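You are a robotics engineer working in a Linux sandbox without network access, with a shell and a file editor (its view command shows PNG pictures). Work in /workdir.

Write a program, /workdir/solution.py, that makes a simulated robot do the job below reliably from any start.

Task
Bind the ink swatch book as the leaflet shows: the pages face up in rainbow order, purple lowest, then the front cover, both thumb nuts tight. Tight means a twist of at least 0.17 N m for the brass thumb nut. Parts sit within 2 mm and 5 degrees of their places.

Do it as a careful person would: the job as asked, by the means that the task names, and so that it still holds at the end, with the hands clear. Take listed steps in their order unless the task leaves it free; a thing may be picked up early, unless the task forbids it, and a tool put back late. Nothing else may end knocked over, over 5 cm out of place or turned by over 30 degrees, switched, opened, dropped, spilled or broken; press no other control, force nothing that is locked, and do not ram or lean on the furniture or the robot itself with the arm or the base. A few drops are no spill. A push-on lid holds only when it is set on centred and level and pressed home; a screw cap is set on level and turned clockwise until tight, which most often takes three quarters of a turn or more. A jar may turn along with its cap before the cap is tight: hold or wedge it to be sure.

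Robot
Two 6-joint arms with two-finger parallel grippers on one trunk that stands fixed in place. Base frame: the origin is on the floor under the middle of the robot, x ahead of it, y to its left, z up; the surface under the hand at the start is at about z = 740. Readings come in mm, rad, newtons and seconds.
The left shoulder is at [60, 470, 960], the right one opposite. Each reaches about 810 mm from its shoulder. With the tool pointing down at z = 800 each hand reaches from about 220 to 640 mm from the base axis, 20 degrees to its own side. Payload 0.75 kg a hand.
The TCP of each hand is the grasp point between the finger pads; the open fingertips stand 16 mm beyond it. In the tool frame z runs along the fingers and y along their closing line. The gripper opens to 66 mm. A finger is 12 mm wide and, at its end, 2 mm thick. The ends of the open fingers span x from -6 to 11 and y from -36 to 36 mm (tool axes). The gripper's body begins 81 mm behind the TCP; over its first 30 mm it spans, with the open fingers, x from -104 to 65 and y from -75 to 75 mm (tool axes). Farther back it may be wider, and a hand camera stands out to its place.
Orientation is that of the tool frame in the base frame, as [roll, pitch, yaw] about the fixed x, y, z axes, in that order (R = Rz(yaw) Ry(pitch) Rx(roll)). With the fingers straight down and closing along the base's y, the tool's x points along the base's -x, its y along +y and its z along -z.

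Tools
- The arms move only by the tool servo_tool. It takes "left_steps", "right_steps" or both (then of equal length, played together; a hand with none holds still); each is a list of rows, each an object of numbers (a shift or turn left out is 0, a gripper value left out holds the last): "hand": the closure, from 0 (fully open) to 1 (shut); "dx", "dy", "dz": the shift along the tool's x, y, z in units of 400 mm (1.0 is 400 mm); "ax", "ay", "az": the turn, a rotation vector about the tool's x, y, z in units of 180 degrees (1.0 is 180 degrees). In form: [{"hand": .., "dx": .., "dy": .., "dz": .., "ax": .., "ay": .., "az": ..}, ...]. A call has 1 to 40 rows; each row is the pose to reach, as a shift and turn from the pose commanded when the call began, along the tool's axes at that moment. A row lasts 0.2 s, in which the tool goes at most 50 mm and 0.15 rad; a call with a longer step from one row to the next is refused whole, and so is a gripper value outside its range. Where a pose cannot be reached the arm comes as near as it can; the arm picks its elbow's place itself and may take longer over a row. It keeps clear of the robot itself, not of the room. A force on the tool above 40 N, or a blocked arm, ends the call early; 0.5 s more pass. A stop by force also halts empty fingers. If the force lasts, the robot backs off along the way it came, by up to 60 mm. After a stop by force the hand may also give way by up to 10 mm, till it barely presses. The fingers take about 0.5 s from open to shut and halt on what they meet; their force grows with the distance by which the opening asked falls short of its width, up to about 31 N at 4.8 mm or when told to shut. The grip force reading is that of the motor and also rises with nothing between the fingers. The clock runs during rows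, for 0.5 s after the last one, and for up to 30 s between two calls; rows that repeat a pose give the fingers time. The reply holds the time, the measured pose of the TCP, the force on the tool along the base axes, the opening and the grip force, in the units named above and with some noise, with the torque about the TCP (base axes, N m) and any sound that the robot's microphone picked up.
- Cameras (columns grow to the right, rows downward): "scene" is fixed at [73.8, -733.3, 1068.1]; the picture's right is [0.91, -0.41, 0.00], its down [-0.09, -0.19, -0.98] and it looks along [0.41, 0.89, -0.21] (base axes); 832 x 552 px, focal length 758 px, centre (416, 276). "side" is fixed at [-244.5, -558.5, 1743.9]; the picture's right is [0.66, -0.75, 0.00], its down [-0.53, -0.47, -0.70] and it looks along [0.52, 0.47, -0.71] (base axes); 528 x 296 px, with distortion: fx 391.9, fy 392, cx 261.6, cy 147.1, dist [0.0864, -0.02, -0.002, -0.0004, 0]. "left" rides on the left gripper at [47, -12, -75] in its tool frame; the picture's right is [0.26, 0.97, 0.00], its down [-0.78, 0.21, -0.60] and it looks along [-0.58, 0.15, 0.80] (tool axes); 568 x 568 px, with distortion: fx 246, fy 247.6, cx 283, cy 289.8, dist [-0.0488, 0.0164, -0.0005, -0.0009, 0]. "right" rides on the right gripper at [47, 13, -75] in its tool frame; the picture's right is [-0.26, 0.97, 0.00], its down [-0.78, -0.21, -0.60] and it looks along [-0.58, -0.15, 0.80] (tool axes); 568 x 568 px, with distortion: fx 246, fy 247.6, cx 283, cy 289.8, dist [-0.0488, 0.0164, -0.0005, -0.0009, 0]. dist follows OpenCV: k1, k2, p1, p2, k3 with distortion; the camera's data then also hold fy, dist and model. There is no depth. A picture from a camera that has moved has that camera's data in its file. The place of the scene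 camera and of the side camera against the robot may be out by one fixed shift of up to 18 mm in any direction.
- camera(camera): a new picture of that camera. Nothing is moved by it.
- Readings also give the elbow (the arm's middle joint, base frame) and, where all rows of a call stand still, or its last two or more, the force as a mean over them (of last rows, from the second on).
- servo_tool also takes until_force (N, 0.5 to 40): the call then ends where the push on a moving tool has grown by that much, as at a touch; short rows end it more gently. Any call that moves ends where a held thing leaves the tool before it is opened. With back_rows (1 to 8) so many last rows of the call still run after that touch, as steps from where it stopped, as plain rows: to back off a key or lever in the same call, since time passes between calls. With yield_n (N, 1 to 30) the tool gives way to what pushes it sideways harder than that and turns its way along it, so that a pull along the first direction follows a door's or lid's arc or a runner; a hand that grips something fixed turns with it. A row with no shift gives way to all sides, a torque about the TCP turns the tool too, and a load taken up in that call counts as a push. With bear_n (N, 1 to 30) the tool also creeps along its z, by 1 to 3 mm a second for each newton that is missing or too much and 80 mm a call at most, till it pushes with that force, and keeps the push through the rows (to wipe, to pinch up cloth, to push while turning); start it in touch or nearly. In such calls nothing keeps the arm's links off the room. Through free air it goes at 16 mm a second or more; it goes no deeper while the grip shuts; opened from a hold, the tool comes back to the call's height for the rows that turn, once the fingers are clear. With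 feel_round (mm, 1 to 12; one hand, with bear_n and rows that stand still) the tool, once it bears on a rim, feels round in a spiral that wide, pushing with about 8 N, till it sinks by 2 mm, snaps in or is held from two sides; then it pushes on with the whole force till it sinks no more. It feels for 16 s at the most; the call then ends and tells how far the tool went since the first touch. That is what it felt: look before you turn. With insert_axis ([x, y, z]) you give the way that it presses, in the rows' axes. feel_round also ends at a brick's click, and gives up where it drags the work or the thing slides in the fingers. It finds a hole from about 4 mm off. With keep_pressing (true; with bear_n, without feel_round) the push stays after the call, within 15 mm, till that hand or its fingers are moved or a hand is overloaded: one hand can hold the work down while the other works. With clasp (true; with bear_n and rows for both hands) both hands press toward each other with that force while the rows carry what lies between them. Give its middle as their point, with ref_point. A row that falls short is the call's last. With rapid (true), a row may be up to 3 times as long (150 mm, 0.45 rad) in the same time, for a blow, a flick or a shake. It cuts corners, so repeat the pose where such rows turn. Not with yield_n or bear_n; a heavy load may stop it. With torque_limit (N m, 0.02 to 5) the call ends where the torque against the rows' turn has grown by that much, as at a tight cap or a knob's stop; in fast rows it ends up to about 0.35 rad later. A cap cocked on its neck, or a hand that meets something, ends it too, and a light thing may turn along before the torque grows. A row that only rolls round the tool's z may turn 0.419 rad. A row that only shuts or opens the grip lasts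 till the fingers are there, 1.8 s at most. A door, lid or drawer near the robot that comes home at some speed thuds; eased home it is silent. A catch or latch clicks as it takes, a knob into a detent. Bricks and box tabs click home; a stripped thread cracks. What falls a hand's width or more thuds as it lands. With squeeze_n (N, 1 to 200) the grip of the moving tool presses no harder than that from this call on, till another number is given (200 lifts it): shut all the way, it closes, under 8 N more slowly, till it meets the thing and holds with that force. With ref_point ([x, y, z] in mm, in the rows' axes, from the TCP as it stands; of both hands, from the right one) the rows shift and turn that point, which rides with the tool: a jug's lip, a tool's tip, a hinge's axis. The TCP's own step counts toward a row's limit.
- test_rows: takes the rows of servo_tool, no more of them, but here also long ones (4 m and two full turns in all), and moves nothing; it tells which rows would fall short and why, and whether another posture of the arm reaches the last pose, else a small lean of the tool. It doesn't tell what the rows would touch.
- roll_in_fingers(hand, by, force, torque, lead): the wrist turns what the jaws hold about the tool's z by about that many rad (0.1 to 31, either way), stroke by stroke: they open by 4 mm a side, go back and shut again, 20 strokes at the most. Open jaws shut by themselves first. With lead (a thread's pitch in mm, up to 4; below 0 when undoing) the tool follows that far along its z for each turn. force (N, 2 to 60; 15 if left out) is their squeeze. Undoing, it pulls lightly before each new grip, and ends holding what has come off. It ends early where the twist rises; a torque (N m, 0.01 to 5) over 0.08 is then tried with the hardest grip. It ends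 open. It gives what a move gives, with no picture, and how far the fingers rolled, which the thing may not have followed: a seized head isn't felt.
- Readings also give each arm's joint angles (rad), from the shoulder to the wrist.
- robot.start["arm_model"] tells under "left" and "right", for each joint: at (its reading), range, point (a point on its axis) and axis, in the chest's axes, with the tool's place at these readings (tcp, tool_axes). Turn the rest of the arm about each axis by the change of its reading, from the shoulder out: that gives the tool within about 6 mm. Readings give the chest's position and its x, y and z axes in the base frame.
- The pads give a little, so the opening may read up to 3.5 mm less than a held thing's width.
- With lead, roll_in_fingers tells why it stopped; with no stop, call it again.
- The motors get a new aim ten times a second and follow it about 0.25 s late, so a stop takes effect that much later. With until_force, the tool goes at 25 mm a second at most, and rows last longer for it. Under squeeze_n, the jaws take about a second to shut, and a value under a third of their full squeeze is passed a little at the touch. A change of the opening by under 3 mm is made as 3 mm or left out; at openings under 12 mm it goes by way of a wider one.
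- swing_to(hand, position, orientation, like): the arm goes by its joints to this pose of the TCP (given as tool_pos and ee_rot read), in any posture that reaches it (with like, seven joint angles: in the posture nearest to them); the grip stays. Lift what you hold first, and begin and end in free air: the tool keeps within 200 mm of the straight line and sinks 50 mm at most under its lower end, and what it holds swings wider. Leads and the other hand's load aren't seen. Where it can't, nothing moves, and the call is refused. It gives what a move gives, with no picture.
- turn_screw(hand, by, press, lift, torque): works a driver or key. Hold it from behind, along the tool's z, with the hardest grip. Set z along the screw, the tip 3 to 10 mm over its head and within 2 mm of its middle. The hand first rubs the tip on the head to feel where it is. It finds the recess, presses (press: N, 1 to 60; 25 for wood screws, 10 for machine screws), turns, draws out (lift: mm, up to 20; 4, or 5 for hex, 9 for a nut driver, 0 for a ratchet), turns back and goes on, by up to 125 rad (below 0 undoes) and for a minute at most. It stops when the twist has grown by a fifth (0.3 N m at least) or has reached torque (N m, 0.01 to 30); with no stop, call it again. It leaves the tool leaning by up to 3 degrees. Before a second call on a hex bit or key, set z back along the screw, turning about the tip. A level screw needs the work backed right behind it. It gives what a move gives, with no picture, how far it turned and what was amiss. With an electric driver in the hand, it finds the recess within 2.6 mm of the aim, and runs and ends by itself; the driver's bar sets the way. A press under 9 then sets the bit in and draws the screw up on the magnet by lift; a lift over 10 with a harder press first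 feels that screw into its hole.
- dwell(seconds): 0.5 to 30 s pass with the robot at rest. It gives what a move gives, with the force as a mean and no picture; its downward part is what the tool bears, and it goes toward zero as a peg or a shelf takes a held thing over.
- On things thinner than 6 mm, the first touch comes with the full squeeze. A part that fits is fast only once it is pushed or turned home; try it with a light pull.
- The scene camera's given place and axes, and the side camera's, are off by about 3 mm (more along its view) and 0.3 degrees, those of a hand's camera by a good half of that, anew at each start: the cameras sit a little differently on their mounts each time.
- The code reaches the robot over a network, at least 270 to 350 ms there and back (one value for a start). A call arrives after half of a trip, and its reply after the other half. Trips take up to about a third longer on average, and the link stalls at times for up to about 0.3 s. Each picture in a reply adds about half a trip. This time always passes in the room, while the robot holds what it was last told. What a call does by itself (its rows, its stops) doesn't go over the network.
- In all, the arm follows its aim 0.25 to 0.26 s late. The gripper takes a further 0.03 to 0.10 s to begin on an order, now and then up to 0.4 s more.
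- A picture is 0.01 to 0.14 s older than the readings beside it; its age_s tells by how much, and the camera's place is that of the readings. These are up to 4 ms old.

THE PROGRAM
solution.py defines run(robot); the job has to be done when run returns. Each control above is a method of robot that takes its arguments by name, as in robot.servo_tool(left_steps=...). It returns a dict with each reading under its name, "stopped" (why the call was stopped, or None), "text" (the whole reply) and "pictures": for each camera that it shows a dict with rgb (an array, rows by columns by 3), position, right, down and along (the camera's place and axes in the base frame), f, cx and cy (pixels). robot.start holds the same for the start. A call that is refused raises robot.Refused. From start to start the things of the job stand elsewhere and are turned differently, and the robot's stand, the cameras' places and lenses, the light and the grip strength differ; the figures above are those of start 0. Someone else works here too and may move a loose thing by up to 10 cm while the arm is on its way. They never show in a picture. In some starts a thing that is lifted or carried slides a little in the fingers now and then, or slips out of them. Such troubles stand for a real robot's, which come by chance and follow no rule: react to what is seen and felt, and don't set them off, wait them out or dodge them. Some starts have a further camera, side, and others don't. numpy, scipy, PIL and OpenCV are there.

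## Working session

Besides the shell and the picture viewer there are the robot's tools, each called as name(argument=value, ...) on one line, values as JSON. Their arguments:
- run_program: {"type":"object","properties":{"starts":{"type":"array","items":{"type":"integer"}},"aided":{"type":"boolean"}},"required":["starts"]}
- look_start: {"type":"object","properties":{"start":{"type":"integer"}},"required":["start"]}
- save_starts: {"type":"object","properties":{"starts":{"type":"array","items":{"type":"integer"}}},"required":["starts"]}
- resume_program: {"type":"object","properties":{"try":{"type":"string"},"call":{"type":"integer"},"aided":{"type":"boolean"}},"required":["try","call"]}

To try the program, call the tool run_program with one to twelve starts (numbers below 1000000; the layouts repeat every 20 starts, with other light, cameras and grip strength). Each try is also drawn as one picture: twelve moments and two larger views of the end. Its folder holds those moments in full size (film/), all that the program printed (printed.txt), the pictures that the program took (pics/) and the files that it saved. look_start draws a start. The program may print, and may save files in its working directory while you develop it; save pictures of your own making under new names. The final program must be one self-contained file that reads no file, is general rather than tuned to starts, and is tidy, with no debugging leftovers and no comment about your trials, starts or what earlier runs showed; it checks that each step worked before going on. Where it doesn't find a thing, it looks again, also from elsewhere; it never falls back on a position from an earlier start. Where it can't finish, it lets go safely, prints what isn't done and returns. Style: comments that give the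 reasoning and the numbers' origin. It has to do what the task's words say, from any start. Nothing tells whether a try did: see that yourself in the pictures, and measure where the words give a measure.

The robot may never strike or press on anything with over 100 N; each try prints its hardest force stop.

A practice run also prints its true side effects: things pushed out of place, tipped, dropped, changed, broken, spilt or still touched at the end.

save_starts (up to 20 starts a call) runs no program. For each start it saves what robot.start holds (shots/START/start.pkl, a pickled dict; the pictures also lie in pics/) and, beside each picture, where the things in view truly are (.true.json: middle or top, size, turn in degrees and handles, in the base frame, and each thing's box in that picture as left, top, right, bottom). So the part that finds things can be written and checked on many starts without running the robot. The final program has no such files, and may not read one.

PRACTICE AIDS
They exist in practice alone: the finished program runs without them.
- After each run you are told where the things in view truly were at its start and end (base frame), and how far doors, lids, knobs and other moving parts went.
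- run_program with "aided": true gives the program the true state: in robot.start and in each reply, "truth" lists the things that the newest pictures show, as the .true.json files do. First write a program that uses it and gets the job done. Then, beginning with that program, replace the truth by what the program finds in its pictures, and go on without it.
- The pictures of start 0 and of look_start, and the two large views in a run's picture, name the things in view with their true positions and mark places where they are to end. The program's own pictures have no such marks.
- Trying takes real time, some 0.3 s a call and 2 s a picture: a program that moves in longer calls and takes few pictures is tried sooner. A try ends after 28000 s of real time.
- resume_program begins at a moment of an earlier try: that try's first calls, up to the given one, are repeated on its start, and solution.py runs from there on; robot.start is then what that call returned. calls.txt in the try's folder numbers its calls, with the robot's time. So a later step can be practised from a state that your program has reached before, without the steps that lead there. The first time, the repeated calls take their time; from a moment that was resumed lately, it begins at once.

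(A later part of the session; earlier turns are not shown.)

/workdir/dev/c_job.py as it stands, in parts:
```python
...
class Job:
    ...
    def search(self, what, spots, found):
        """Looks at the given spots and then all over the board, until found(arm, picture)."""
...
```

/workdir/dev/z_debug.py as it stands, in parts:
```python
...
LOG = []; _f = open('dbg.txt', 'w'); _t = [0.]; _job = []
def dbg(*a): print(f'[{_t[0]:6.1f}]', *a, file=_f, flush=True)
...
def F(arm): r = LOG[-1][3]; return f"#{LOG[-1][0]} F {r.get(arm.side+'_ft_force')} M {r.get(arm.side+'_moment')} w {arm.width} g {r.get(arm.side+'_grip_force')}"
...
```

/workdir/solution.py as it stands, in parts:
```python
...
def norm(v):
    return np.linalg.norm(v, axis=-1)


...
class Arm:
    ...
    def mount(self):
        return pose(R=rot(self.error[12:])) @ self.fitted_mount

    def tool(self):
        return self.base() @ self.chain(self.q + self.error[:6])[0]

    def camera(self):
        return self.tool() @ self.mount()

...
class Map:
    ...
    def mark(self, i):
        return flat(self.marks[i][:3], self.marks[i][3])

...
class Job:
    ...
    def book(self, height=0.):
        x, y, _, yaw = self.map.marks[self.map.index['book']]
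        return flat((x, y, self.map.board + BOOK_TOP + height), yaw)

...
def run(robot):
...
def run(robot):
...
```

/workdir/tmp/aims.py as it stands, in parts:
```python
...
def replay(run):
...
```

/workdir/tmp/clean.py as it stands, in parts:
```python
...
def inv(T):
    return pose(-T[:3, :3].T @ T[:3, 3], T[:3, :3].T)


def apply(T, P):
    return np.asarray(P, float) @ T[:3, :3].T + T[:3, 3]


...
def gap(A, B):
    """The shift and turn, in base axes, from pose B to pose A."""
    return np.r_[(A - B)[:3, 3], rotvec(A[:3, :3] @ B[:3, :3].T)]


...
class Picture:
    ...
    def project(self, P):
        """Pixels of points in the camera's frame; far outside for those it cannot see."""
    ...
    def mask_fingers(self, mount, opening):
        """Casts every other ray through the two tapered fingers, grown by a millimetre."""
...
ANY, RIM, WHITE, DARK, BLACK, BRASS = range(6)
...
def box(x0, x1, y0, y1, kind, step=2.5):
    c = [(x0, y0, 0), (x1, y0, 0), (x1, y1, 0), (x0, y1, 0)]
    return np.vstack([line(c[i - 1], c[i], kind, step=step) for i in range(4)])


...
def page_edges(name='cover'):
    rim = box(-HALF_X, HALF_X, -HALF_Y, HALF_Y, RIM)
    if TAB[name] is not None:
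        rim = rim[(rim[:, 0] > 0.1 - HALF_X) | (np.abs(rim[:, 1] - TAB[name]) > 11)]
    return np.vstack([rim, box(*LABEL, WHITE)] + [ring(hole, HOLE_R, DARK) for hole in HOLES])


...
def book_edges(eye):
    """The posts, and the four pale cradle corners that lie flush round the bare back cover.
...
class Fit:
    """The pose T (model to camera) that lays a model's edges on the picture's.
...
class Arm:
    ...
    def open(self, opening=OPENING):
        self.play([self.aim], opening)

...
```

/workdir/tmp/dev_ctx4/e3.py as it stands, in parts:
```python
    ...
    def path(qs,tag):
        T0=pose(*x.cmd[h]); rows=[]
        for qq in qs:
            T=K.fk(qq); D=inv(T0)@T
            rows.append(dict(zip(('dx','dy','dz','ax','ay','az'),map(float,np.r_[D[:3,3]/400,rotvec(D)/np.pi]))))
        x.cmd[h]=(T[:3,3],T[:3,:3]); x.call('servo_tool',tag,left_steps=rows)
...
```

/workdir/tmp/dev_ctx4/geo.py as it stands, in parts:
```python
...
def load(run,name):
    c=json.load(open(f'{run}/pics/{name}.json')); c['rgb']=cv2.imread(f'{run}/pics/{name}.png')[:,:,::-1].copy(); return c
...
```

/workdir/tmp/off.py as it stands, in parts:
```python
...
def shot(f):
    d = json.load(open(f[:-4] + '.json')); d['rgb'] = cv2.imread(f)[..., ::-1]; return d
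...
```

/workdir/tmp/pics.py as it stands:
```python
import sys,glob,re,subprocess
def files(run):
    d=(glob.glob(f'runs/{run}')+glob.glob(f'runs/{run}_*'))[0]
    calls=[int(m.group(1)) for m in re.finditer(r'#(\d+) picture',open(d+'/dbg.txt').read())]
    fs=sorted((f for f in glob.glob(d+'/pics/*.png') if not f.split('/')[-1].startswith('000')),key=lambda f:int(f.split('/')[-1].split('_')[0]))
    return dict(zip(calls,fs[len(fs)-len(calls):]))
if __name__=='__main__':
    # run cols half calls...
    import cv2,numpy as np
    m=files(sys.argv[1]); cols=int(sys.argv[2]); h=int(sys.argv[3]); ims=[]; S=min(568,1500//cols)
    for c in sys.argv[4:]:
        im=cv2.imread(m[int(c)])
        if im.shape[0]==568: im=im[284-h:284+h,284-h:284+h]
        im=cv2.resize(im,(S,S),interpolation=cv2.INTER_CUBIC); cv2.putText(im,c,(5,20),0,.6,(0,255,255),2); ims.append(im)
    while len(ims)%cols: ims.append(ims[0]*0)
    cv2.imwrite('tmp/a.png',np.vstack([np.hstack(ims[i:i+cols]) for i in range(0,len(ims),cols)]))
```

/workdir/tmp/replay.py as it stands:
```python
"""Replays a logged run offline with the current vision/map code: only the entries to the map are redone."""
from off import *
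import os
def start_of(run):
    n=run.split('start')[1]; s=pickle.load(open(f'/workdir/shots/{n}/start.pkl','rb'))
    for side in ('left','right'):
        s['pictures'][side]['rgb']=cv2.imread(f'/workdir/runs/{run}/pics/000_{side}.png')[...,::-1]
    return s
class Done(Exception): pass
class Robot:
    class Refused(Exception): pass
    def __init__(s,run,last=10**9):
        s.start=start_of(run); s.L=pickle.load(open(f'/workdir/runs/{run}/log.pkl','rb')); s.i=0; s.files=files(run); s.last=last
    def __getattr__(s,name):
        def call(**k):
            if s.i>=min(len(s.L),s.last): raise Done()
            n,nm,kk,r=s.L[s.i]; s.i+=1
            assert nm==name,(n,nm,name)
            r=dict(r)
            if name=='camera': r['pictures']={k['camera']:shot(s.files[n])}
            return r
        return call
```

View /workdir/tmp/a.png

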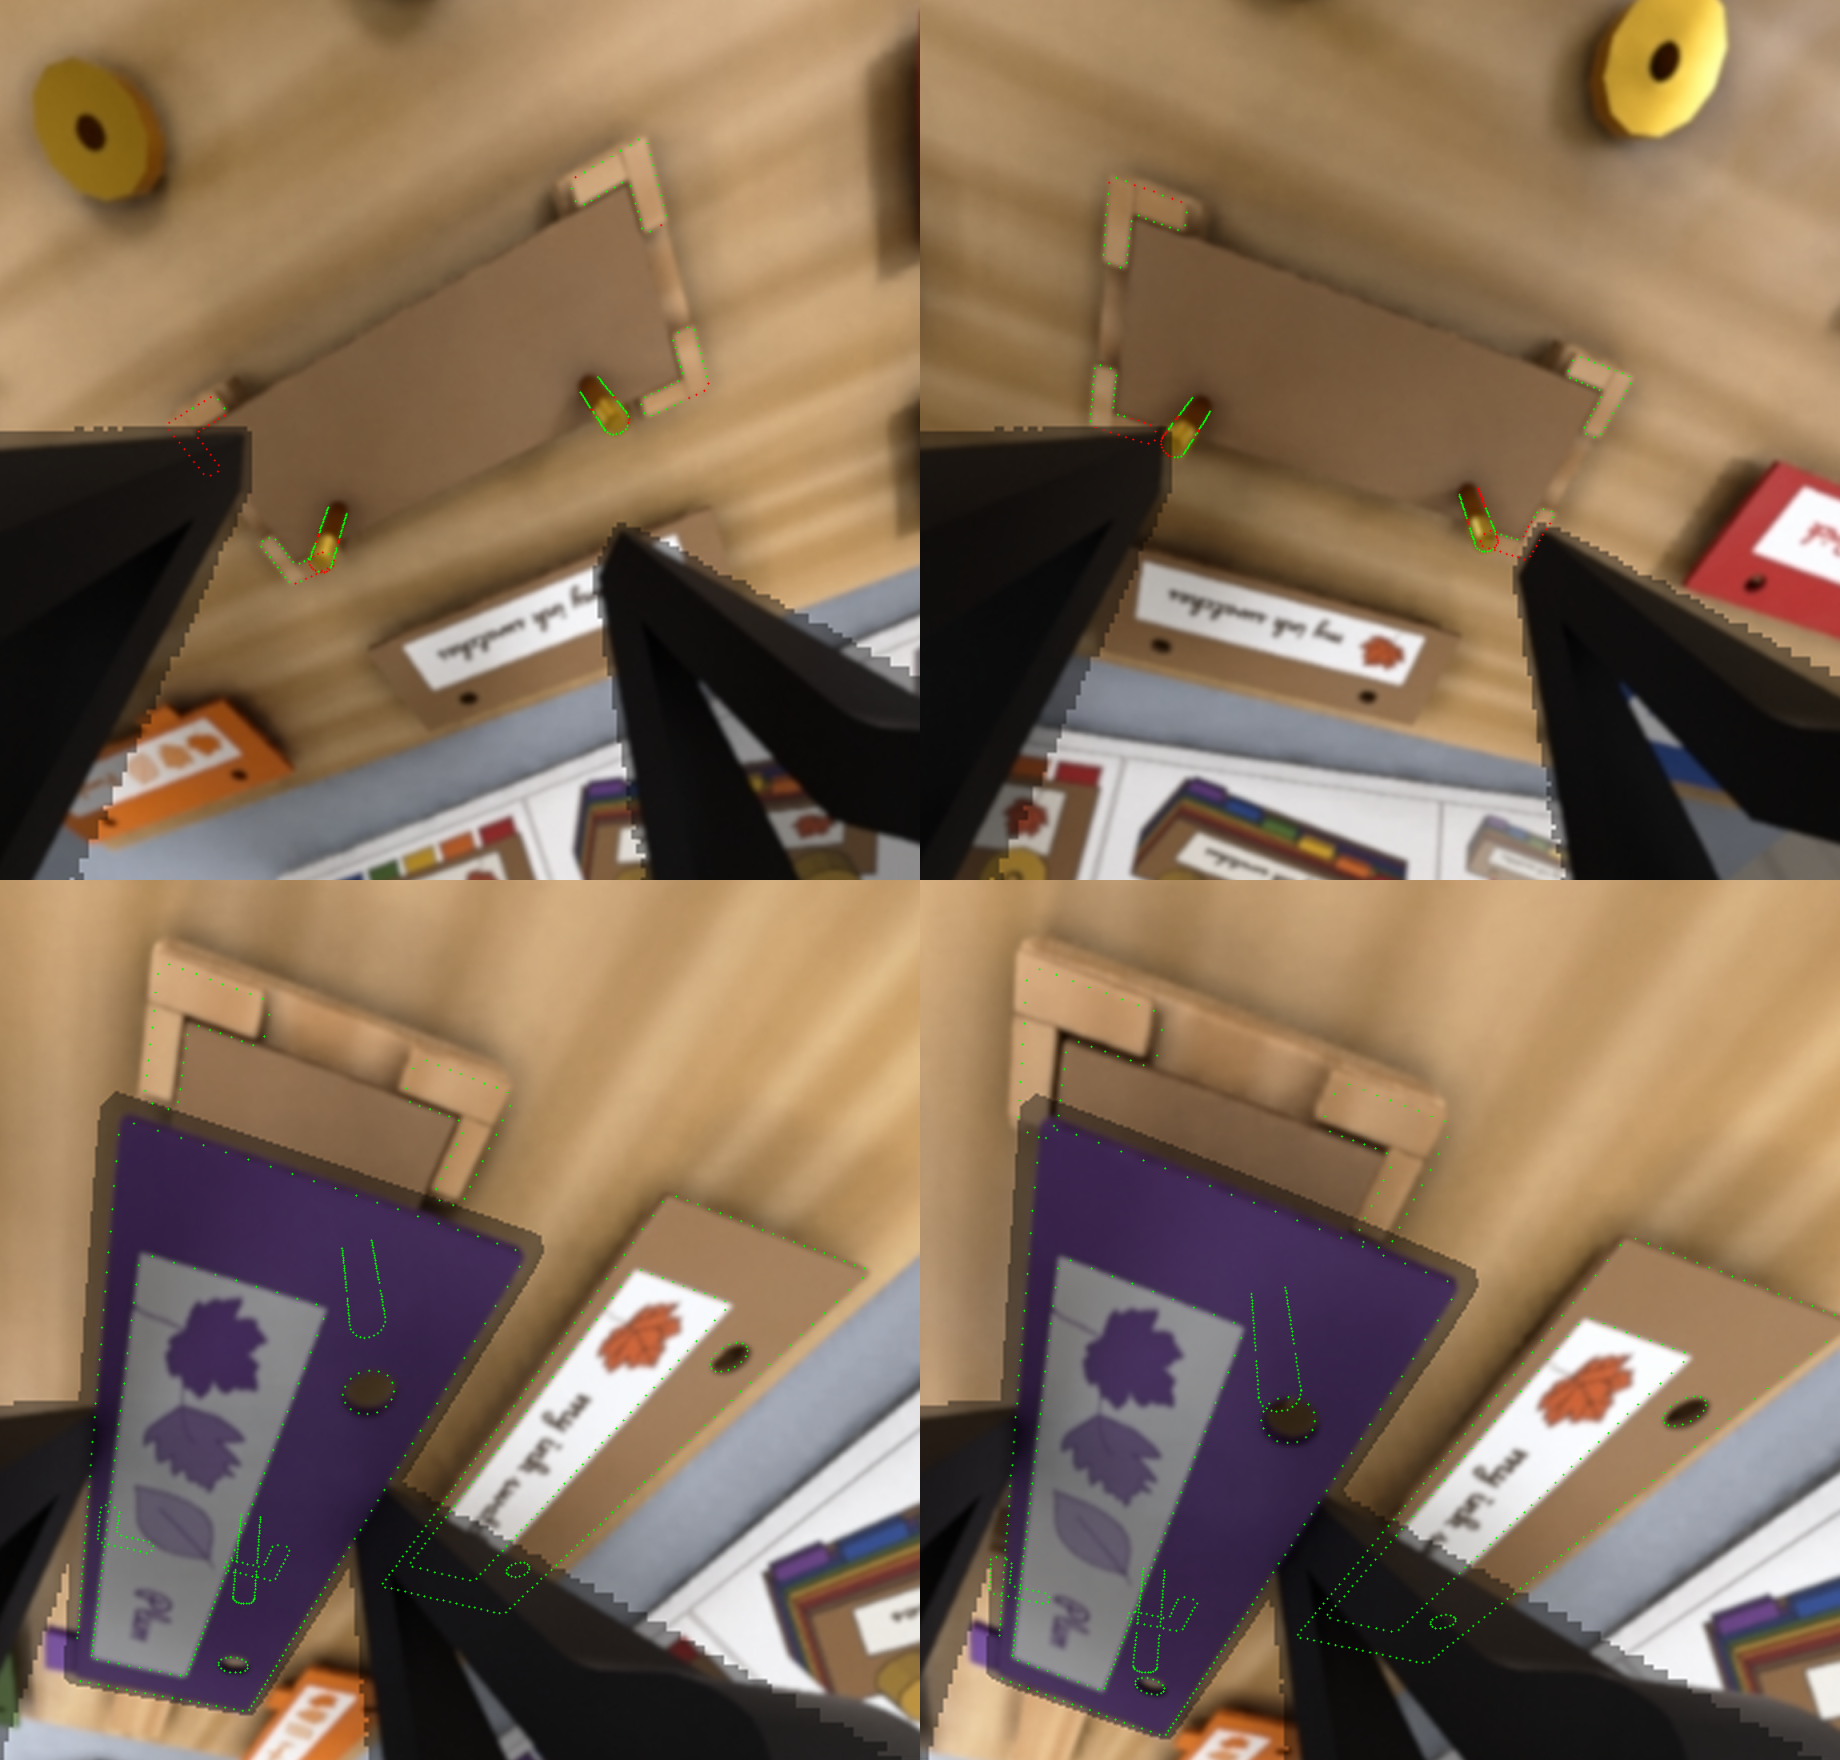

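```bash
cd /workdir && cat > tmp/t25.py <<'E'
import re,glob,numpy as np,collections
np.set_printoptions(precision=2,suppress=True,linewidth=200)
D=collections.defaultdict(list)
num=lambda s:np.array(s.split(),float)
for f in sorted(glob.glob('runs/01[1-59]_*/dbg.txt')):
    L=open(f).read().split('\n'); name=None
    for i,l in enumerate(L):
        m=re.search(r'BIND (\w+)',l)
        if m: name=m.group(1)
        if 'FASTEN' in l: name='nut'
        m=re.search(r'lower ([\d.]+) went \[(.*?)\] #(\d+) F \[(.*?)\]',l)
        if m and i+3<len(L) and 'picture' in L[i+1] and 'held' in L[i+3]:
            h=re.search(r'held \[(.*?)\] yaw (\S+) tilt \[(.*?)\] slip \[(.*?)\]',L[i+3])
            slip=num(h.group(4)); went=num(m.group(2))
            nxt=L[i+4]
            missed='approach' in nxt
            b=next((re.search(r'book \[(.*?)\] yaw (\S+)',x) for x in L[i:] if 'BIND' in x),None)
            off=num(h.group(1))[:2]-num(b.group(1))[:2] if b and name!='nut' else np.zeros(2)
            D[name].append(np.r_[missed,went[:3],off,slip[2:5]])
            if missed or np.abs(slip[3:5]).max()>4: print(f.split('/')[1],name,'#'+m.group(3),'MISS' if missed else '',went[:3],slip,off,m.group(4))
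for n,v in D.items():
    v=np.array(v); print(n,len(v),'misses',v[:,0].sum(),'went mean',v[:,1:4].mean(0),'sd',v[:,1:4].std(0),'off sd',v[:,4:6].std(0))
E
python3 tmp/t25.py
```

```text
011_start2 orange #171 MISS [  1.22  -0.56 -13.56] [  0.19  -0.26   7.36   0.92 -19.35  -0.43] [ 0.83 -0.89] -1.0, 0.2, 5.8
015_start19 blue #419 MISS [  0.8   -0.29 -10.93] [ -0.07   0.44   1.56 -10.81  -0.63  -0.33] [0.55 0.18] 0.4, -0.8, 3.7
015_start19 blue #433 MISS [  1.03   0.38 -11.19] [-0.02  0.35  1.36 -8.38 -0.26  0.05] [1.54 0.17] -1.7, 0.8, 4.9
015_start19 blue #442 MISS [  0.73   0.35 -14.8 ] [-0.03  0.03  0.47 -4.66 -1.16  0.09] [-0.7   0.68] -2.8, 3.1, 3.0
015_start19 blue #456 MISS [  0.34   0.13 -17.13] [ 0.08  0.13  1.03 -1.66 -0.69  0.6 ] [-0.52  1.42] -5.3, 5.2, 6.1
015_start19 blue #464  [  1.58  -0.23 -23.52] [  0.99  -0.64   4.61  10.49 -14.43   0.19] [ 1.17 -0.66] -4.4, 4.9, 4.4
015_start6 nut #554 MISS [ 1.39 -0.05 -8.9 ] [ 4.03  1.42  2.55 -0.17 33.52  0.27] [0. 0.] 0.4, -0.7, 2.2
019_start107 yellow #289 MISS [ 1.41 -1.13 -4.05] [-0.06 -0.04  1.06  1.75 -1.14 -0.07] [ 1.84 -1.18] -0.7, 1.2, 9.1
019_start113 purple #60 MISS [ 1.93 -1.1  -9.71] [-0.21 -0.15  3.69  0.51 -9.94  0.05] [ 1.77 -1.01] -0.1, 0.6, 7.0
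purple 29 misses 1.0 went mean [  0.11  -0.1  -10.19] sd [0.58 0.51 1.13] off sd [0.6 0.7]
blue 33 misses 4.0 went mean [  0.38   0.31 -10.63] sd [0.7  0.5  3.07] off sd [0.63 0.55]
green 27 misses 0.0 went mean [ 0.1   0.   -9.94] sd [0.36 0.47 1.22] off sd [0.37 0.53]
yellow 28 misses 1.0 went mean [ 0.29  0.05 -9.38] sd [0.52 0.52 1.73] off sd [0.61 0.53]
orange 27 misses 1.0 went mean [ 0.25 -0.01 -9.69] sd [0.4  0.43 1.25] off sd [0.54 0.61]
red 25 misses 0.0 went mean [ 0.23  0.27 -9.43] sd [0.45 0.36 0.99] off sd [0.36 0.38]
cover 20 misses 0.0 went mean [ 0.2   0.26 -9.91] sd [0.32 0.33 0.9 ] off sd [0.34 0.38]
nut 45 misses 1.0 went mean [ 0.61  0.08 -8.45] sd [0.51 0.44 1.27] off sd [0. 0.]
```

save_starts(starts=[20,26,28,29,31,32,36,39,47,101,104,107,109,111,118,119])

```text
shots/20: start.pkl, pics/000_scene.true.json, pics/000_right.true.json, pics/000_left.true.json, pics/000_side.true.json
shots/26: start.pkl, pics/000_scene.true.json, pics/000_right.true.json, pics/000_left.true.json, pics/000_side.true.json
shots/28: start.pkl, pics/000_scene.true.json, pics/000_right.true.json, pics/000_left.true.json, pics/000_side.true.json
shots/29: start.pkl, pics/000_scene.true.json, pics/000_right.true.json, pics/000_left.true.json, pics/000_side.true.json
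shots/31: start.pkl, pics/000_scene.true.json, pics/000_right.true.json, pics/000_left.true.json, pics/000_side.true.json
shots/32: start.pkl, pics/000_scene.true.json, pics/000_right.true.json, pics/000_left.true.json, pics/000_side.true.json
shots/36: start.pkl, pics/000_scene.true.json, pics/000_right.true.json, pics/000_left.true.json, pics/000_side.true.json
shots/39: start.pkl, pics/000_scene.true.json, pics/000_right.true.json, pics/000_left.true.json, pics/000_side.true.json
shots/47: start.pkl, pics/000_scene.true.json, pics/000_right.true.json, pics/000_left.true.json, pics/000_side.true.json
shots/101: start.pkl, pics/000_scene.true.json, pics/000_right.true.json, pics/000_left.true.json, pics/000_side.true.json
shots/104: start.pkl, pics/000_scene.true.json, pics/000_right.true.json, pics/000_left.true.json, pics/000_side.true.json
shots/107: start.pkl, pics/000_scene.true.json, pics/000_right.true.json, pics/000_left.true.json, pics/000_side.true.json
shots/109: start.pkl, pics/000_scene.true.json, pics/000_right.true.json, pics/000_left.true.json, pics/000_side.true.json
shots/111: start.pkl, pics/000_scene.true.json, pics/000_right.true.json, pics/000_left.true.json, pics/000_side.true.json
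shots/118: start.pkl, pics/000_scene.true.json, pics/000_right.true.json, pics/000_left.true.json, pics/000_side.true.json
shots/119: start.pkl, pics/000_scene.true.json, pics/000_right.true.json, pics/000_left.true.json, pics/000_side.true.json
```

```bash
cd /workdir && cat > tmp/t26.py <<'E'
"""direct sighting of the stack past the held page, against the map"""
import os,sys
sys.path.insert(0,'/workdir/tmp')
import replay, pickle, numpy as np, cv2
from off import draw
RUN=sys.argv[1]
R=replay.Robot(RUN)
src=open(f'/workdir/runs/{RUN}/solution.py').read()
R.files={k:'/workdir/'+v for k,v in R.files.items()}
os.makedirs('/workdir/tmp/rp/'+RUN,exist_ok=True); os.chdir('/workdir/tmp/rp/'+RUN)
exec(src)
old=Job.enter; out=[]
def enter(j,arm,pic,*a,**k):
    r=old(j,arm,pic,*a,**k)
    if j.load and j.load[1]!='nut':
        part=arm.tool()@j.load[2]
        if norm((part-j.book())[:2,3])<12:
            target=j.map.mark(j.map.index[j.stack[-1]]) if j.stack else j.book()
            out.append(dict(run=RUN,n=R.i,name=j.load[1],top=j.stack[-1] if j.stack else 'book',camera=arm.camera(),mount=arm.mount(),width=arm.width,held=j.load[2],target=target,book=j.book(),file=R.files[R.i],side=arm.side))
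    return r
Job.enter=enter
def stop(*a): raise replay.Done()
Job.fasten=stop
try: run(R)
except replay.Done: pass
except AssertionError as e: print(RUN,'diverged',e)
pickle.dump(out,open(f'/workdir/tmp/rp/{RUN}.pkl','wb')); print(RUN,len(out))
E
ls runs | grep -E "^01[459]_" | OMP_NUM_THREADS=1 timeout 560 xargs -P2 -n1 python3 tmp/t26.py 2>&1 | grep -v "trouble\|Done\|FAILED\|Trying"
```

```text
014_start26 14
014_start20 14
014_start28 14
014_start29 14
014_start31 14
014_start32 14
014_start36 14
014_start39 14
014_start47 14
015_start0 12
015_start1 12
015_start3 10
015_start6 12
015_start7 14
019_start101 8
019_start104 0
019_start107 16
019_start109 14
019_start111 12
```

```bash
cd /workdir && echo 015_start19 019_start113 019_start118 019_start119 | OMP_NUM_THREADS=1 timeout 400 xargs -P2 -n1 python3 tmp/t26.py 2>&1 | grep -v "trouble\|Done\|FAILED\|Trying" | tail; cat > tmp/t27.py <<'E'
from off import *
import glob
rows=[]
for f in sorted(glob.glob('tmp/rp/*.pkl')):
    if 'start' not in f: continue
    for d in pickle.load(open(f,'rb')):
        part=d['camera']@inv(d['mount'])@d['held']; h=(part-d['book'])[2,3]
        if h<42: continue
        pic=Picture(shot(d['file'])); pic.mask_fingers(d['mount'],d['width'])
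        uv=pic.project(apply(inv(d['mount'])@d['held'],box(-26,26,-65,65,ANY)[:,:3])); cv2.fillConvexPoly(pic.free,cv2.convexHull(np.int32(uv)),0)
        g=inv(d['camera'])@d['target']
        E=book_edges(inv(g)[:3,3]) if d['top']=='book' else page_edges(d['top'])
        fit=Fit(pic,g,E,(5,3,2,2),(3,3,.5,.002,.002,.005))
        o=gap(d['camera']@fit.T,d['target'])
        rows.append((d['run'],d['n'],d['name'],o,fit.share,fit.seen))
        print(d['run'],d['n'],d['name'],d['side'],o[:3],f'{fit.share:.2f}',fit.seen,np.sqrt(np.diag(fit.cov))[:2], '<<<' if norm(o[:2])>1 else '')
E
python3 tmp/t27.py
```

```text
Could not lay the part back: the left arm stopped: stopped in row 5 (left hand): the held thing left the tool; the commanded pose is now the measured one
019_start113 3
019_start118 14
019_start119 4
014_start20 26 purple right [ 0.07 -0.23  0.36] 0.78 32 [0.14 0.04] 
014_start20 59 blue left [-0. -0.  0.] 0.00 0 [3. 3.] 
014_start20 85 green right [1.12 0.01 0.21] 1.00 8 [0.3 3. ] <<<
014_start20 112 yellow left [-0.  0.  0.] 0.00 0 [3. 3.] 
014_start20 140 orange right [0.59 0.   0.17] 1.00 2 [0.33 3.  ] 
014_start20 171 red left [0. 0. 0.] 0.00 0 [3. 3.] 
014_start20 196 cover left [0.49 0.   0.  ] 1.00 2 [0.38 3.  ] 
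014_start26 25 purple right [ 0. -0.  0.] 0.00 0 [3. 3.] 
014_start26 59 blue left [ 0. -0.  0.] 0.00 0 [3. 3.] 
014_start26 85 green right [ 0. -0.  0.] 0.00 0 [3. 3.] 
014_start26 114 yellow left [0. 0. 0.] 0.00 0 [3. 3.] 
014_start26 140 orange right [ 0. -0.  0.] 0.00 0 [3. 3.] 
014_start26 167 red left [0. 0. 0.] 0.00 0 [3. 3.] 
014_start26 191 cover left [0. 0. 0.] 0.00 0 [3. 3.] 
014_start28 29 purple left [-0.52  0.23  0.08] 0.85 40 [0.11 0.04] 
014_start28 57 blue left [-0. -0.  0.] 0.00 0 [3. 3.] 
014_start28 84 green left [ 0. -0.  0.] 0.00 0 [3. 3.] 
014_start28 109 yellow left [ 0. -0.  0.] 0.00 0 [3. 3.] 
014_start28 154 orange left [ 0. -0.  0.] 0.00 0 [3. 3.] 
014_start28 179 red left [-0.  0.  0.] 0.00 0 [3. 3.] 
014_start28 206 cover left [-0.  0.  0.] 0.00 0 [3. 3.] 
014_start29 25 purple right [-0.  0.  0.] 0.00 0 [3. 3.] 
014_start29 62 blue left [ 0. -0.  0.] 0.00 0 [3. 3.] 
014_start29 110 green right [ 0.  0. -0.] 0.00 0 [3. 3.] 
014_start29 160 yellow left [ 0. -0.  0.] 0.00 0 [3. 3.] 
014_start29 192 orange right [ 0.  0. -0.] 0.00 0 [3. 3.] 
014_start29 217 red left [0. 0. 0.] 0.00 0 [3. 3.] 
014_start29 245 cover left [0. 0. 0.] 0.00 0 [3. 3.] 
014_start31 24 purple left [0. 0. 0.] 0.00 0 [3. 3.] 
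014_start31 48 blue left [0. 0. 0.] 0.00 0 [3. 3.] 
014_start31 73 green left [ 0.  0. -0.] 0.00 0 [3. 3.] 
014_start31 98 yellow left [-0.  0. -0.] 0.00 0 [3. 3.] 
014_start31 122 orange left [-0. -0. -0.] 0.00 0 [3. 3.] 
014_start31 149 red left [-0. -0. -0.] 0.00 0 [3. 3.] 
014_start31 175 cover left [-0.  0. -0.] 0.00 0 [3. 3.] 
014_start32 26 purple left [-0.13  0.03 -0.69] 0.98 49 [0.19 0.16] 
014_start32 54 blue left [-0.  0.  0.] 0.00 0 [3. 3.] 
014_start32 78 green left [0. 0. 0.] 0.00 0 [3. 3.] 
014_start32 106 yellow left [0. 0. 0.] 0.00 0 [3. 3.] 
014_start32 156 orange left [ 0. -0.  0.] 0.00 0 [3. 3.] 
014_start32 179 red left [ 0. -0.  0.] 0.00 0 [3. 3.] 
014_start32 204 cover left [ 0. -0.  0.] 0.00 0 [3. 3.] 
014_start36 29 purple left [0. 0. 0.] 0.00 0 [3. 3.] 
014_start36 57 blue left [0. 0. 0.] 0.00 0 [3. 3.] 
014_start36 83 green left [ 0.  0. -0.] 0.00 0 [3. 3.] 
014_start36 111 yellow left [0. 0. 0.] 0.00 0 [3. 3.] 
014_start36 138 orange left [-0.27  1.07  0.06] 1.00 24 [0.21 0.09] <<<
014_start36 163 red left [ 0. -0. -0.] 0.00 0 [3. 3.] 
014_start36 189 cover left [ 0.  0. -0.] 0.00 0 [3. 3.] 
014_start39 38 purple right [-0.   -0.3   0.44] 0.88 50 [0.1  0.05] 
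014_start39 75 blue left [0. 0. 0.] 0.00 0 [3. 3.] 
014_start39 108 green right [-0.22  0.94  0.05] 0.84 38 [0.19 0.15] 
014_start39 139 yellow left [0. 0. 0.] 0.00 0 [3. 3.] 
014_start39 169 orange right [-0.33 -0.    0.12] 1.00 10 [0.28 3.  ] 
014_start39 201 red left [ 0. -0.  0.] 0.00 0 [3. 3.] 
014_start39 230 cover left [ 0.31 -0.75 -0.12] 1.00 20 [0.23 0.18] 
014_start47 50 purple left [0.39 0.72 0.53] 0.88 130 [0.1  0.08] 
014_start47 74 blue left [0. 0. 0.] 0.00 0 [3. 3.] 
014_start47 103 green left [-0.22  0.03  0.13] 0.89 74 [0.11 0.11] 
014_start47 127 yellow left [0. 0. 0.] 0.00 0 [3. 3.] 
014_start47 182 orange left [ 0.19 -0.06  0.23] 1.00 21 [0.2  0.09] 
014_start47 206 red left [0. 0. 0.] 0.00 0 [3. 3.] 
014_start47 252 cover left [0. 0. 0.] 0.00 0 [3. 3.] 
015_start0 53 purple right [ 0.11 -0.02  0.13] 0.87 38 [0.12 0.04] 
015_start0 110 blue left [-0.  0.  0.] 0.00 0 [3. 3.] 
015_start0 173 green right [ 0.16  0.   -0.05] 1.00 8 [0.3 3. ] 
015_start0 237 yellow left [-0.  0.  0.] 0.00 0 [3. 3.] 
015_start0 294 orange right [ 0.  0. -0.] 0.00 0 [3. 3.] 
015_start0 353 red left [0. 0. 0.] 0.00 0 [3. 3.] 
015_start1 54 purple left [-0.28 -0.11 -0.15] 0.91 47 [0.12 0.04] 
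015_start1 103 blue left [-0.  0.  0.] 0.00 0 [3. 3.] 
015_start1 155 green left [-0.  0.  0.] 0.00 0 [3. 3.] 
015_start1 208 yellow left [-0.  0.  0.] 0.00 0 [3. 3.] 
015_start1 284 orange left [ 0.  0. -0.] 0.00 0 [3. 3.] 
015_start1 333 red left [-0.  0.  0.] 0.00 0 [3. 3.] 
015_start3 52 purple left [-0.  0.  0.] 0.00 0 [3. 3.] 
015_start3 812 green left [0. 0. 0.] 0.00 0 [3. 3.] 
015_start3 862 yellow left [-0.  0.  0.] 0.00 0 [3. 3.] 
015_start3 938 orange left [0. 0. 0.] 0.00 0 [3. 3.] 
015_start3 993 red left [0. 0. 0.] 0.00 0 [3. 3.] 
015_start6 50 purple right [ 0. -0.  0.] 0.00 0 [3. 3.] 
015_start6 106 blue left [0. 0. 0.] 0.00 0 [3. 3.] 
015_start6 197 green left [-0.  0.  0.] 0.00 0 [3. 3.] 
015_start6 321 yellow left [-0. -0.  0.] 0.00 0 [3. 3.] 
015_start6 376 orange right [0. 0. 0.] 0.00 0 [3. 3.] 
015_start6 433 red left [-0.  0.  0.] 0.00 0 [3. 3.] 
015_start7 46 purple left [0.13 0.7  0.19] 0.79 131 [0.11 0.1 ] 
015_start7 97 blue left [ 0.  0. -0.] 0.00 0 [3. 3.] 
015_start7 151 green left [ 0.   -0.22 -0.21] 0.80 56 [0.15 0.11] 
015_start7 216 yellow left [0. 0. 0.] 0.00 0 [3. 3.] 
015_start7 297 orange left [0.37 0.   0.  ] 1.00 5 [0.34 3.  ] 
015_start7 345 red left [-0.  0.  0.] 0.00 0 [3. 3.] 
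015_start7 399 cover left [0. 0. 0.] 0.00 0 [3. 3.] 
019_start101 61 purple left [ 0. -0.  0.] 0.00 0 [3. 3.] 
019_start101 155 blue left [0. 0. 0.] 0.00 0 [3. 3.] 
019_start101 232 green left [-0.  0.  0.] 0.00 0 [3. 3.] 
019_start101 301 yellow left [-0.  0.  0.] 0.00 0 [3. 3.] 
019_start107 67 purple left [0.04 0.91 0.59] 0.88 131 [0.1 0.1] 
019_start107 133 blue left [0. 0. 0.] 0.00 0 [3. 3.] 
019_start107 213 green left [ 0.47 -0.35  0.25] 0.92 49 [0.16 0.11] 
019_start107 283 yellow left [0. 0. 0.] 0.00 0 [3. 3.] 
019_start107 294 yellow left [0. 0. 0.] 0.00 0 [3. 3.] 
019_start107 371 orange left [ 0.23 -0.3   0.59] 1.00 23 [0.21 0.1 ] 
019_start107 440 red left [0. 0. 0.] 0.00 0 [3. 3.] 
019_start107 515 cover left [0. 0. 0.] 0.00 0 [3. 3.] 
019_start109 83 purple right [ 0. -0.  0.] 0.00 0 [3. 3.] 
019_start109 142 blue left [0. 0. 0.] 0.00 0 [3. 3.] 
019_start109 234 green left [ 0. -0. -0.] 0.00 0 [3. 3.] 
019_start109 289 yellow left [0. 0. 0.] 0.00 0 [3. 3.] 
019_start109 372 orange right [ 0. -0.  0.] 0.00 0 [3. 3.] 
019_start109 456 red left [0. 0. 0.] 0.00 0 [3. 3.] 
019_start109 514 cover left [-0.  0.  0.] 0.00 0 [3. 3.] 
019_start111 51 purple left [-0.  0. -0.] 0.00 0 [3. 3.] 
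019_start111 101 blue left [-0.  0.  0.] 0.00 0 [3. 3.] 
019_start111 173 green left [0. 0. 0.] 0.00 0 [3. 3.] 
019_start111 240 yellow left [ 0.  0. -0.] 0.00 0 [3. 3.] 
019_start111 296 orange left [-0.19 -0.    0.04] 1.00 4 [0.32 3.  ] 
019_start111 397 red left [ 0.  0. -0.] 0.00 0 [3. 3.] 
019_start113 53 purple left [-1.04  0.87  0.02] 0.93 60 [0.11 0.05] <<<
019_start113 65 purple left [-0.87  0.61 -0.42] 0.92 60 [0.11 0.05] <<<
019_start118 63 purple left [1.2  0.27 0.78] 0.92 125 [0.11 0.1 ] <<<
019_start118 150 blue left [-0. -0.  0.] 0.00 0 [3. 3.] 
019_start118 228 green left [-0.11 -0.03  0.72] 0.89 9 [0.29 3.  ] 
019_start118 295 yellow left [0. 0. 0.] 0.00 0 [3. 3.] 
019_start118 368 orange left [0.42 0.   0.37] 1.00 6 [0.3 3. ] 
019_start118 445 red left [0. 0. 0.] 0.00 0 [3. 3.] 
019_start118 523 cover left [0. 0. 0.] 0.00 0 [3. 3.] 
019_start119 92 purple left [-0.02  0.63  0.17] 0.87 130 [0.12 0.12] 
019_start119 148 blue left [0. 0. 0.] 0.00 0 [3. 3.] 
```

```bash
cd /workdir && cat > tmp/t28.py <<'E'
import re,glob,numpy as np,pickle
np.set_printoptions(precision=2,suppress=True,linewidth=200)
S=[]
for f in sorted(glob.glob('runs/01[1-59]_*/dbg.txt')):
    try: LOG={n:(name,k,r) for n,name,k,r in pickle.load(open(f[:-7]+'log.pkl','rb'))}
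    except Exception: continue
    L=open(f).read().split('\n'); name=None
    for i,l in enumerate(L):
        m=re.search(r'BIND (\w+)',l)
        if m: name=m.group(1)
        if 'FASTEN' in l: name='nut'
        m=re.search(r'lower ([\d.]+) went \[(.*?)\] #(\d+) F \[(.*?)\]',l)
        if m and i+3<len(L) and 'picture' in L[i+1] and 'held' in L[i+3]:
            n1=int(m.group(3)); a=re.search(r'approach (\w+).*#(\d+)',L[i-1]); n0=int(a.group(2)); side=a.group(1)
            z=[LOG[n][2][side+'_tool_pos'] for n in range(n0,n1+1)]; F=[LOG[n][2][side+'_ft_force'][2] for n in range(n0,n1+1)]
            missed='approach' in L[i+4]
            d=float(m.group(1)); S.append((name=='nut',missed,d+z[1][2]-z[0][2],F[1],n1-n0))
            if missed or n1-n0>1: print(f.split('/')[1],name,n1,'MISS' if missed else '',d,(np.array(z[1:])-z[0]).round(1).tolist(),F)
S=np.array(S)
for nut in (0,1):
    s=S[(S[:,0]==nut)&(S[:,1]==0)]; print(len(s),'short',np.percentile(s[:,2],[0,5,50,95,99,100]),'F',np.percentile(s[:,3],[0,5,50,95,99,100]))
E
python3 tmp/t28.py
```

```text
011_start18 nut 547  10.6 [[1.5, 0.2, -8.8], [1.1, 0.6, -10.9]] [0.5, 3.8, 5.1]
011_start19 orange 159  7.9 [[0.6, 0.8, -2.9], [0.3, 0.9, -10.4]] [-0.3, 3.6, 1.4]
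011_start19 nut 252  6.3 [[0.9, -0.4, -3.1], [1.1, -0.3, -4.7]] [0.5, 0.0, 6.4]
011_start2 orange 171 MISS 12.2 [[0.9, -0.3, -7.4], [1.4, -0.4, -13.6]] [1.8, 9.3, 5.8]
011_start7 yellow 177  9.7 [[1.4, -1.0, -6.3], [1.5, -1.2, -8.8]] [-0.7, 2.1, 1.6]
011_start7 orange 293  8.7 [[0.2, 0.1, -7.0], [0.2, 0.7, -8.9]] [2.4, 2.6, 0.8]
011_start7 nut 680  8.9 [[1.9, -1.3, -2.5], [2.2, 1.3, -13.3]] [0.4, 4.3, 1.5]
014_start20 blue 63  8.7 [[0.5, -0.2, -6.3], [0.5, -0.3, -9.2]] [1.2, 1.3, 1.3]
014_start20 orange 148  8.7 [[0.5, 0.6, -6.9], [0.6, 0.1, -8.6]] [0.9, 1.1, 2.3]
014_start20 nut 234  9.3 [[0.1, 0.4, -7.6], [0.5, 0.3, -7.9]] [0.4, 3.5, 7.0]
014_start20 nut 467  9.4 [[0.6, -0.1, -7.4], [0.7, 0.0, -7.5]] [0.8, 2.4, 8.2]
014_start26 nut 440  8.6 [[0.2, -0.7, -7.0], [0.4, -0.7, -7.2]] [0.6, 3.7, 5.0]
014_start28 nut 438  9.1 [[0.1, 0.4, -7.5], [0.4, 0.4, -7.7]] [1.3, 2.7, 6.1]
014_start31 nut 460  8.8 [[0.8, -0.3, -7.2], [0.9, -0.3, -7.3]] [1.5, 6.2, 12.3]
014_start39 orange 176  8.9 [[0.8, 0.6, -5.0], [0.0, -0.1, -11.7]] [1.4, 0.6, 1.2]
014_start47 nut 555  8.6 [[1.1, 0.1, -7.0], [1.2, 0.1, -7.1]] [1.0, 4.1, 9.3]
015_start1 nut 461  9.1 [[0.3, -0.2, -7.5], [0.5, -0.2, -7.6]] [1.0, 7.9, 13.8]
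015_start19 blue 419 MISS 10.7 [[0.6, -0.3, -8.9], [0.6, -0.4, -10.9]] [2.7, 2.7, 3.7]
015_start19 blue 433 MISS 13.1 [[0.9, 0.2, -10.7], [0.9, 0.3, -11.2]] [1.4, 3.7, 4.9]
015_start19 blue 442 MISS 15.9 [[0.6, 0.2, -14.8]] [0.4, 3.0]
015_start19 blue 456 MISS 19.2 [[0.2, -0.1, -17.0], [0.2, -0.1, -17.1]] [0.9, 5.8, 6.1]
015_start6 nut 554 MISS 9.9 [[1.4, 0.0, -8.9]] [0.9, 2.2]
015_start6 nut 604  9.2 [[0.2, 0.1, -6.7], [0.6, -0.1, -6.9]] [1.6, 6.9, 9.5]
019_start107 yellow 289 MISS 8.4 [[1.1, -0.7, -3.3], [1.4, -1.1, -4.0]] [1.7, 7.0, 9.1]
019_start109 yellow 296  8.7 [[0.3, -0.7, -5.1], [0.9, -1.1, -5.5]] [0.6, 3.7, 7.0]
019_start109 red 463  9.4 [[0.5, -0.5, -7.9], [0.6, -0.3, -9.4]] [1.4, 1.9, 1.2]
019_start113 purple 60 MISS 10.0 [[1.9, -0.8, -4.8], [1.8, -1.2, -9.8]] [0.4, 9.1, 7.0]
019_start119 blue 156  9.1 [[1.7, -1.0, -3.3], [3.0, -1.6, -3.6]] [1.1, 6.7, 9.6]
182 short [-2.8  -1.29 -0.    1.48  4.11  5.8 ] F [0.   0.4  1.2  2.   3.83 6.7 ]
44 short [0.1  0.52 1.2  2.43 5.02 6.4 ] F [ 0.    0.79  4.4   9.09 11.38 12.8 ]
```

```bash
cd /workdir && grep -n -B6 -A9 "#156 " runs/019_start119/dbg.txt | cut -c1-220; grep -n -B6 -A9 "#296 " runs/019_start109/dbg.txt | cut -c1-220;  grep -n -B8 -A16 "#289 " runs/019_start107/dbg.txt | cut -c1-220; grep -n -B12 -A3 "#419 " runs/015_start19/dbg.txt | cut -c1-220
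```

```text
117-[ 310.0]   held [532.44 136.7  811.65] yaw 0.4 tilt [-0.69  3.2 ] slip [ 0.26 -0.73  1.82 -1.61  3.27 -0.18]
118-[ 316.6]   approach left [470.71  37.44 828.85] x 1 miss [ 1.96 -1.76  2.64 -0.06 -0.59 -0.07] lag [ -5.25   1.91  22.64  -6.41 -12.44  -3.29] #146 F [0.7, -0.9, 1.3] M [0.06, 0.09, 0.01] w 47.4 g 9.7
119-[ 317.9]    #148 picture left
120-[ 317.9]     saw cover(0.97,[ 0.9 -0.1 -1. ]) orange(1.00,[-0.3  0.4  0.7]) | marks 14
121-[ 317.9]   held [473.54  32.32 819.69] yaw -0.0 tilt [ 0.05 -0.52] slip [ 0.01  0.01 -0.02 -0.01  0.06 -0.  ]
122-[ 339.5]   approach left [470.64  37.45 818.31] x 6 miss [ 0.33  0.41 -0.55  0.07 -0.26 -0.  ] lag [ -1.36   4.21   9.7   -9.97 -10.11   3.25] #154 F [-1.6, 1.3, 1.1] M [0.03, 0.05, 0.03] w 47.4 g 10.0
123:[ 342.8]   lower 9.1 went [ 3.18 -1.43 -3.63 -0.51 -0.82 -0.12] #156 F [-2.4, 3.2, 9.6] M [0.13, 0.04, -0.11] w 47.4 g 10.0
124-[ 344.2]    #158 picture left
125-[ 344.2]     saw orange(1.00,[-0.5  1.3  1. ]) | marks 14
126-[ 344.2]   held [473.81  33.85 794.45] yaw 0.0 tilt [ 0.63 -1.44] slip [-0.05  0.02  0.36  0.65 -0.86  0.04]
127-[ 347.1]   lower 14.3 went [ -1.17  -0.64 -14.39   0.14   0.27   0.07] #159 F [-1.0, 1.6, 0.6] M [0.02, 0.03, 0.03] w 47.4 g 10.1
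128-[ 348.3]   open went [-0.03  0.04 -2.21 -0.1  -0.12  0.05] #160 F [1.5, -1.0, 0.8] M [0.07, 0.07, 0.01] w 66.0 g 0.1
129-[ 351.7]    #163 picture left
130-[ 351.7]     saw blue(0.85,[0.  0.  0.1]) orange(0.99,[ 0.2 -0.6 -0.1]) | marks 15
131-[ 351.7] CHECKPOINT 163
132-[ 351.7] BIND blue [473.07  33.3  774.15] yaw 0.1 tilt [0. 0.] book [471.58  33.82 768.06] yaw 0.0 tilt [0. 0.]
245-[ 600.5]   held [282.61 229.3  813.65] yaw -0.0 tilt [-0.19  0.48] slip [ 0.19 -0.38  1.17 -0.19  0.05  0.09]
246-[ 606.5]   approach left [374.41  21.97 824.9 ] x 1 miss [ 1.56  0.63 -2.59  0.3   0.24 -0.01] lag [-0.35  7.17 13.96 -2.98 -5.72  1.5 ] #287 F [1.8, -1.4, 1.1] M [0.08, 0.09, 0.02] w 47.4 g 9.5
247-[ 607.8]    #289 picture left
248-[ 607.8]     saw cover(0.83,[-4.9 -1.   6.7]) orange(0.97,[-1.9  4.8  4.3]) | marks 22
249-[ 607.8]   held [376.08  38.   811.56] yaw -0.1 tilt [0.39 0.47] slip [-0.    0.01  0.04  0.01  0.12  0.  ]
250-[ 626.7]   approach left [374.42  21.96 814.32] x 5 miss [ 0.41 -0.05 -0.86  0.14  0.1   0.12] lag [-0.75  6.6  12.73 -2.49 -6.26 -1.28] #294 F [1.4, -2.3, 0.6] M [0.03, 0.09, -0.01] w 47.4 g 9.6
251:[ 629.7]   lower 8.7 went [ 0.83 -1.1  -5.47 -0.26 -0.25 -0.  ] #296 F [-1.3, 0.9, 7.0] M [0.18, 0.0, 0.07] w 47.4 g 9.4
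252-[ 631.0]    #298 picture left
253-[ 631.0]     saw orange(0.98,[-5.5 11.8  6.5]) | marks 23
254-[ 631.0]   held [375.32  36.5  792.11] yaw 0.1 tilt [0.5  0.07] slip [ 0.    0.   -0.02  0.38  0.06  0.04]
255-[ 633.8]   lower 11.2 went [ -0.47   0.46 -11.77  -0.03  -0.08  -0.11] #299 F [0.9, -1.4, 1.7] M [0.08, 0.01, -0.01] w 47.4 g 9.7
256-[ 635.0]   open went [-0.2   0.22 -0.42  0.01  0.11 -0.  ] #300 F [1.0, -0.2, 0.7] M [0.08, 0.08, -0.01] w 66.0 g 0.0
257-[ 638.4]    #303 picture left
258-[ 638.4]     saw cover(0.83,[-4.7 -1.   7. ]) orange(0.96,[ 0.4 -1.  -0.3]) yellow(0.89,[0. 0. 0.]) | marks 25
259-[ 638.4] CHECKPOINT 303
260-[ 638.4] BIND yellow [375.2   37.16 776.39] yaw -0.2 tilt [0. 0.] book [374.74  36.94 764.57] yaw -0.1 tilt [0. 0.]
261-[ 581.9]    #279 picture left
262-[ 581.9]     saw green(0.94,[-0.9  2.5  1.9]) | marks 24
263-[ 581.9]   held [429.59 276.94 809.76] yaw -0.2 tilt [0.36 0.46] slip [ 0.2  -0.28  1.56 -0.01  0.16 -0.12]
264-[ 589.2]   approach left [518.46  74.25 827.93] x 1 miss [ 2.57  3.33 -1.74  0.7   0.02  0.56] lag [ -0.5    1.06  18.5   -4.49 -13.45  -4.43] #281 F [-0.2, 0.2, 1.2] M [0.06, 0.08, -0.02] w 47.3 g 9.3
265-[ 590.5]    #283 picture left
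266-[ 590.5]     saw orange(1.00,[-0.2 -0.   0.7]) | marks 24
267-[ 590.5]   held [521.06  89.56 814.49] yaw 0.8 tilt [0.82 0.1 ] slip [ 0.01  0.06 -0.08  0.12 -0.04  0.01]
268-[ 606.0]   approach left [518.47  74.22 817.54] x 4 miss [ 0.49  0.07 -1.19  0.18  0.11 -0.16] lag [ -1.25   1.87  16.39  -4.82 -11.77  -3.33] #287 F [-1.9, 1.5, 1.7] M [0.03, 0.08, -0.02] w 47.3 g 9.4
269:[ 609.1]   lower 8.4 went [ 1.41 -1.13 -4.05 -0.58 -0.71 -0.3 ] #289 F [-0.7, 1.2, 9.1] M [0.16, 0.0, -0.11] w 47.3 g 9.5
270-[ 610.5]    #291 picture left
271-[ 610.5]     saw orange(1.00,[-0.2  0.7  1. ]) | marks 24
272-[ 610.5]   held [520.48  84.76 801.49] yaw -0.3 tilt [ 1.35 -1.76] slip [-0.06 -0.04  1.06  1.75 -1.14 -0.07]
273-[ 615.0]   approach left [520.04  74.59 827.34] x 1 miss [-0.09  0.01 -0.43  0.15 -0.19 -0.05] lag [ -1.67   2.23  15.4   -3.59 -10.76  -3.5 ] #292 F [0.9, -0.6, 1.1] M [0.03, 0.04, -0.04] w 47.3 g 9.4
274-[ 616.3]    #294 picture left
275-[ 616.3]     saw orange(1.00,[-0.3  0.7  1.3]) cover(0.96,[-0.8  0.1  0.4]) | marks 24
276-[ 616.3]   held [519.3   85.62 814.61] yaw 0.2 tilt [-0.   -0.34] slip [ 0.03 -0.01  0.09  0.08 -0.26 -0.02]
277-[ 624.4]   approach left [520.06  74.63 816.77] x 2 miss [-0.09 -0.    0.84 -0.01 -0.06 -0.01] lag [-2.28  5.05 11.92 -2.06 -6.08 -5.32] #296 F [1.4, -1.3, 0.2] M [0.07, 0.05, 0.03] w 47.3 g 9.0
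278-[ 626.2]   lower 10.4 went [ -0.58   0.02 -10.5   -0.01   0.12  -0.04] #297 F [0.6, -1.5, 1.9] M [0.07, 0.05, 0.01] w 47.3 g 10.1
279-[ 627.5]    #299 picture left
280-[ 627.5]     saw orange(1.00,[-0.3  1.   1.1]) | marks 24
281-[ 627.5]   held [519.32  86.2  794.5 ] yaw 0.2 tilt [0.11 0.25] slip [-0.01 -0.   -0.03  0.02  0.03 -0.01]
282-[ 631.5]   lower 10.1 went [  0.22  -0.59 -10.12  -0.23  -0.16  -0.03] #301 F [0.3, -0.8, 1.6] M [0.05, 0.08, -0.03] w 47.3 g 9.1
283-[ 632.7]   open went [-1.58  1.34 -5.37  0.45  0.56  0.03] #302 F [-5.7, 4.6, 1.0] M [0.0, -0.08, 0.03] w 65.9 g 0.1
284-[ 636.0]    #305 picture left
285-[ 636.0]     saw yellow(0.93,[0.  0.  0.1]) orange(1.00,[ 0.1 -0.8 -0.2]) cover(0.97,[-0.5  0.3 -0.5]) | marks 25
307-[ 817.8]     saw cover(0.85,[0.5 1.5 0.3]) blue(0.96,[0.1 0.  0.1]) | marks 46
308-[ 824.8]   approach left [555.65 233.39 782.05] x 2 miss [ 0.06 -0.48  0.02 -0.12 -0.14  0.09] lag [ -3.2    9.69   2.96 -17.8   -2.62   2.33] #405 F [0.6, -0.6, 1.1] M [0.02, 0.08, 0.01] w 65.9 g 0.1
309-[ 826.4]   lower 5.0 went [-0.14  0.37 -5.84  0.13 -0.01 -0.07] #406 F [0.6, -0.6, 1.8] M [0.03, 0.04, -0.01] w 65.9 g 0.1
310-[ 828.8]   shut went [-1.31  1.23 -3.61  0.22  0.5  -0.18] #407 F [-2.5, 1.1, 1.9] M [-0.04, -0.07, -0.03] w 47.4 g 10.1
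311-[ 832.2]    #410 picture left
312-[ 832.2]     saw cover(0.82,[-0.4  2.4  0.3]) | marks 46
313-[ 832.2]   held [554.36 234.56 808.93] yaw -0.0 tilt [0.79 1.57] slip [ 0.26 -1.3   4.33 -0.24  0.56 -0.08]
314-[ 839.3]   approach left [471.66  38.44 824.72] x 1 miss [ 2.32  2.28  0.2   0.28 -0.51  0.33] lag [-1.13 13.53 -3.46 -7.31  3.49 -3.01] #412 F [-1.2, 0.7, 0.7] M [0.0, -0.02, 0.04] w 47.4 g 9.9
315-[ 840.8]    #414 picture left
316-[ 840.8]     saw orange(1.00,[0.  1.  1.1]) | marks 46
317-[ 840.8]   held [474.34  36.86 815.86] yaw 0.4 tilt [ 0.45 -0.54] slip [ 0.02  0.04  0.04  0.04 -0.03  0.01]
318-[ 852.6]   approach left [471.65  38.42 814.19] x 3 miss [-0.13 -0.    1.08 -0.08 -0.07 -0.03] lag [-2.11 15.13 -2.33 -7.34  2.41 -2.64] #417 F [0.9, -0.5, 2.7] M [0.0, 0.09, 0.01] w 47.4 g 10.0
319:[ 855.8]   lower 10.7 went [  0.8   -0.29 -10.93  -0.04  -0.13   0.11] #419 F [0.4, -0.8, 3.7] M [-0.06, 0.05, -0.04] w 47.4 g 10.0
320-[ 857.2]    #421 picture left
321-[ 857.2]     saw  | marks 46
322-[ 857.2]   held [472.64  34.13 797.18] yaw -0.1 tilt [-10.98  -0.84] slip [ -0.07   0.44   1.56 -10.81  -0.63  -0.33]
```

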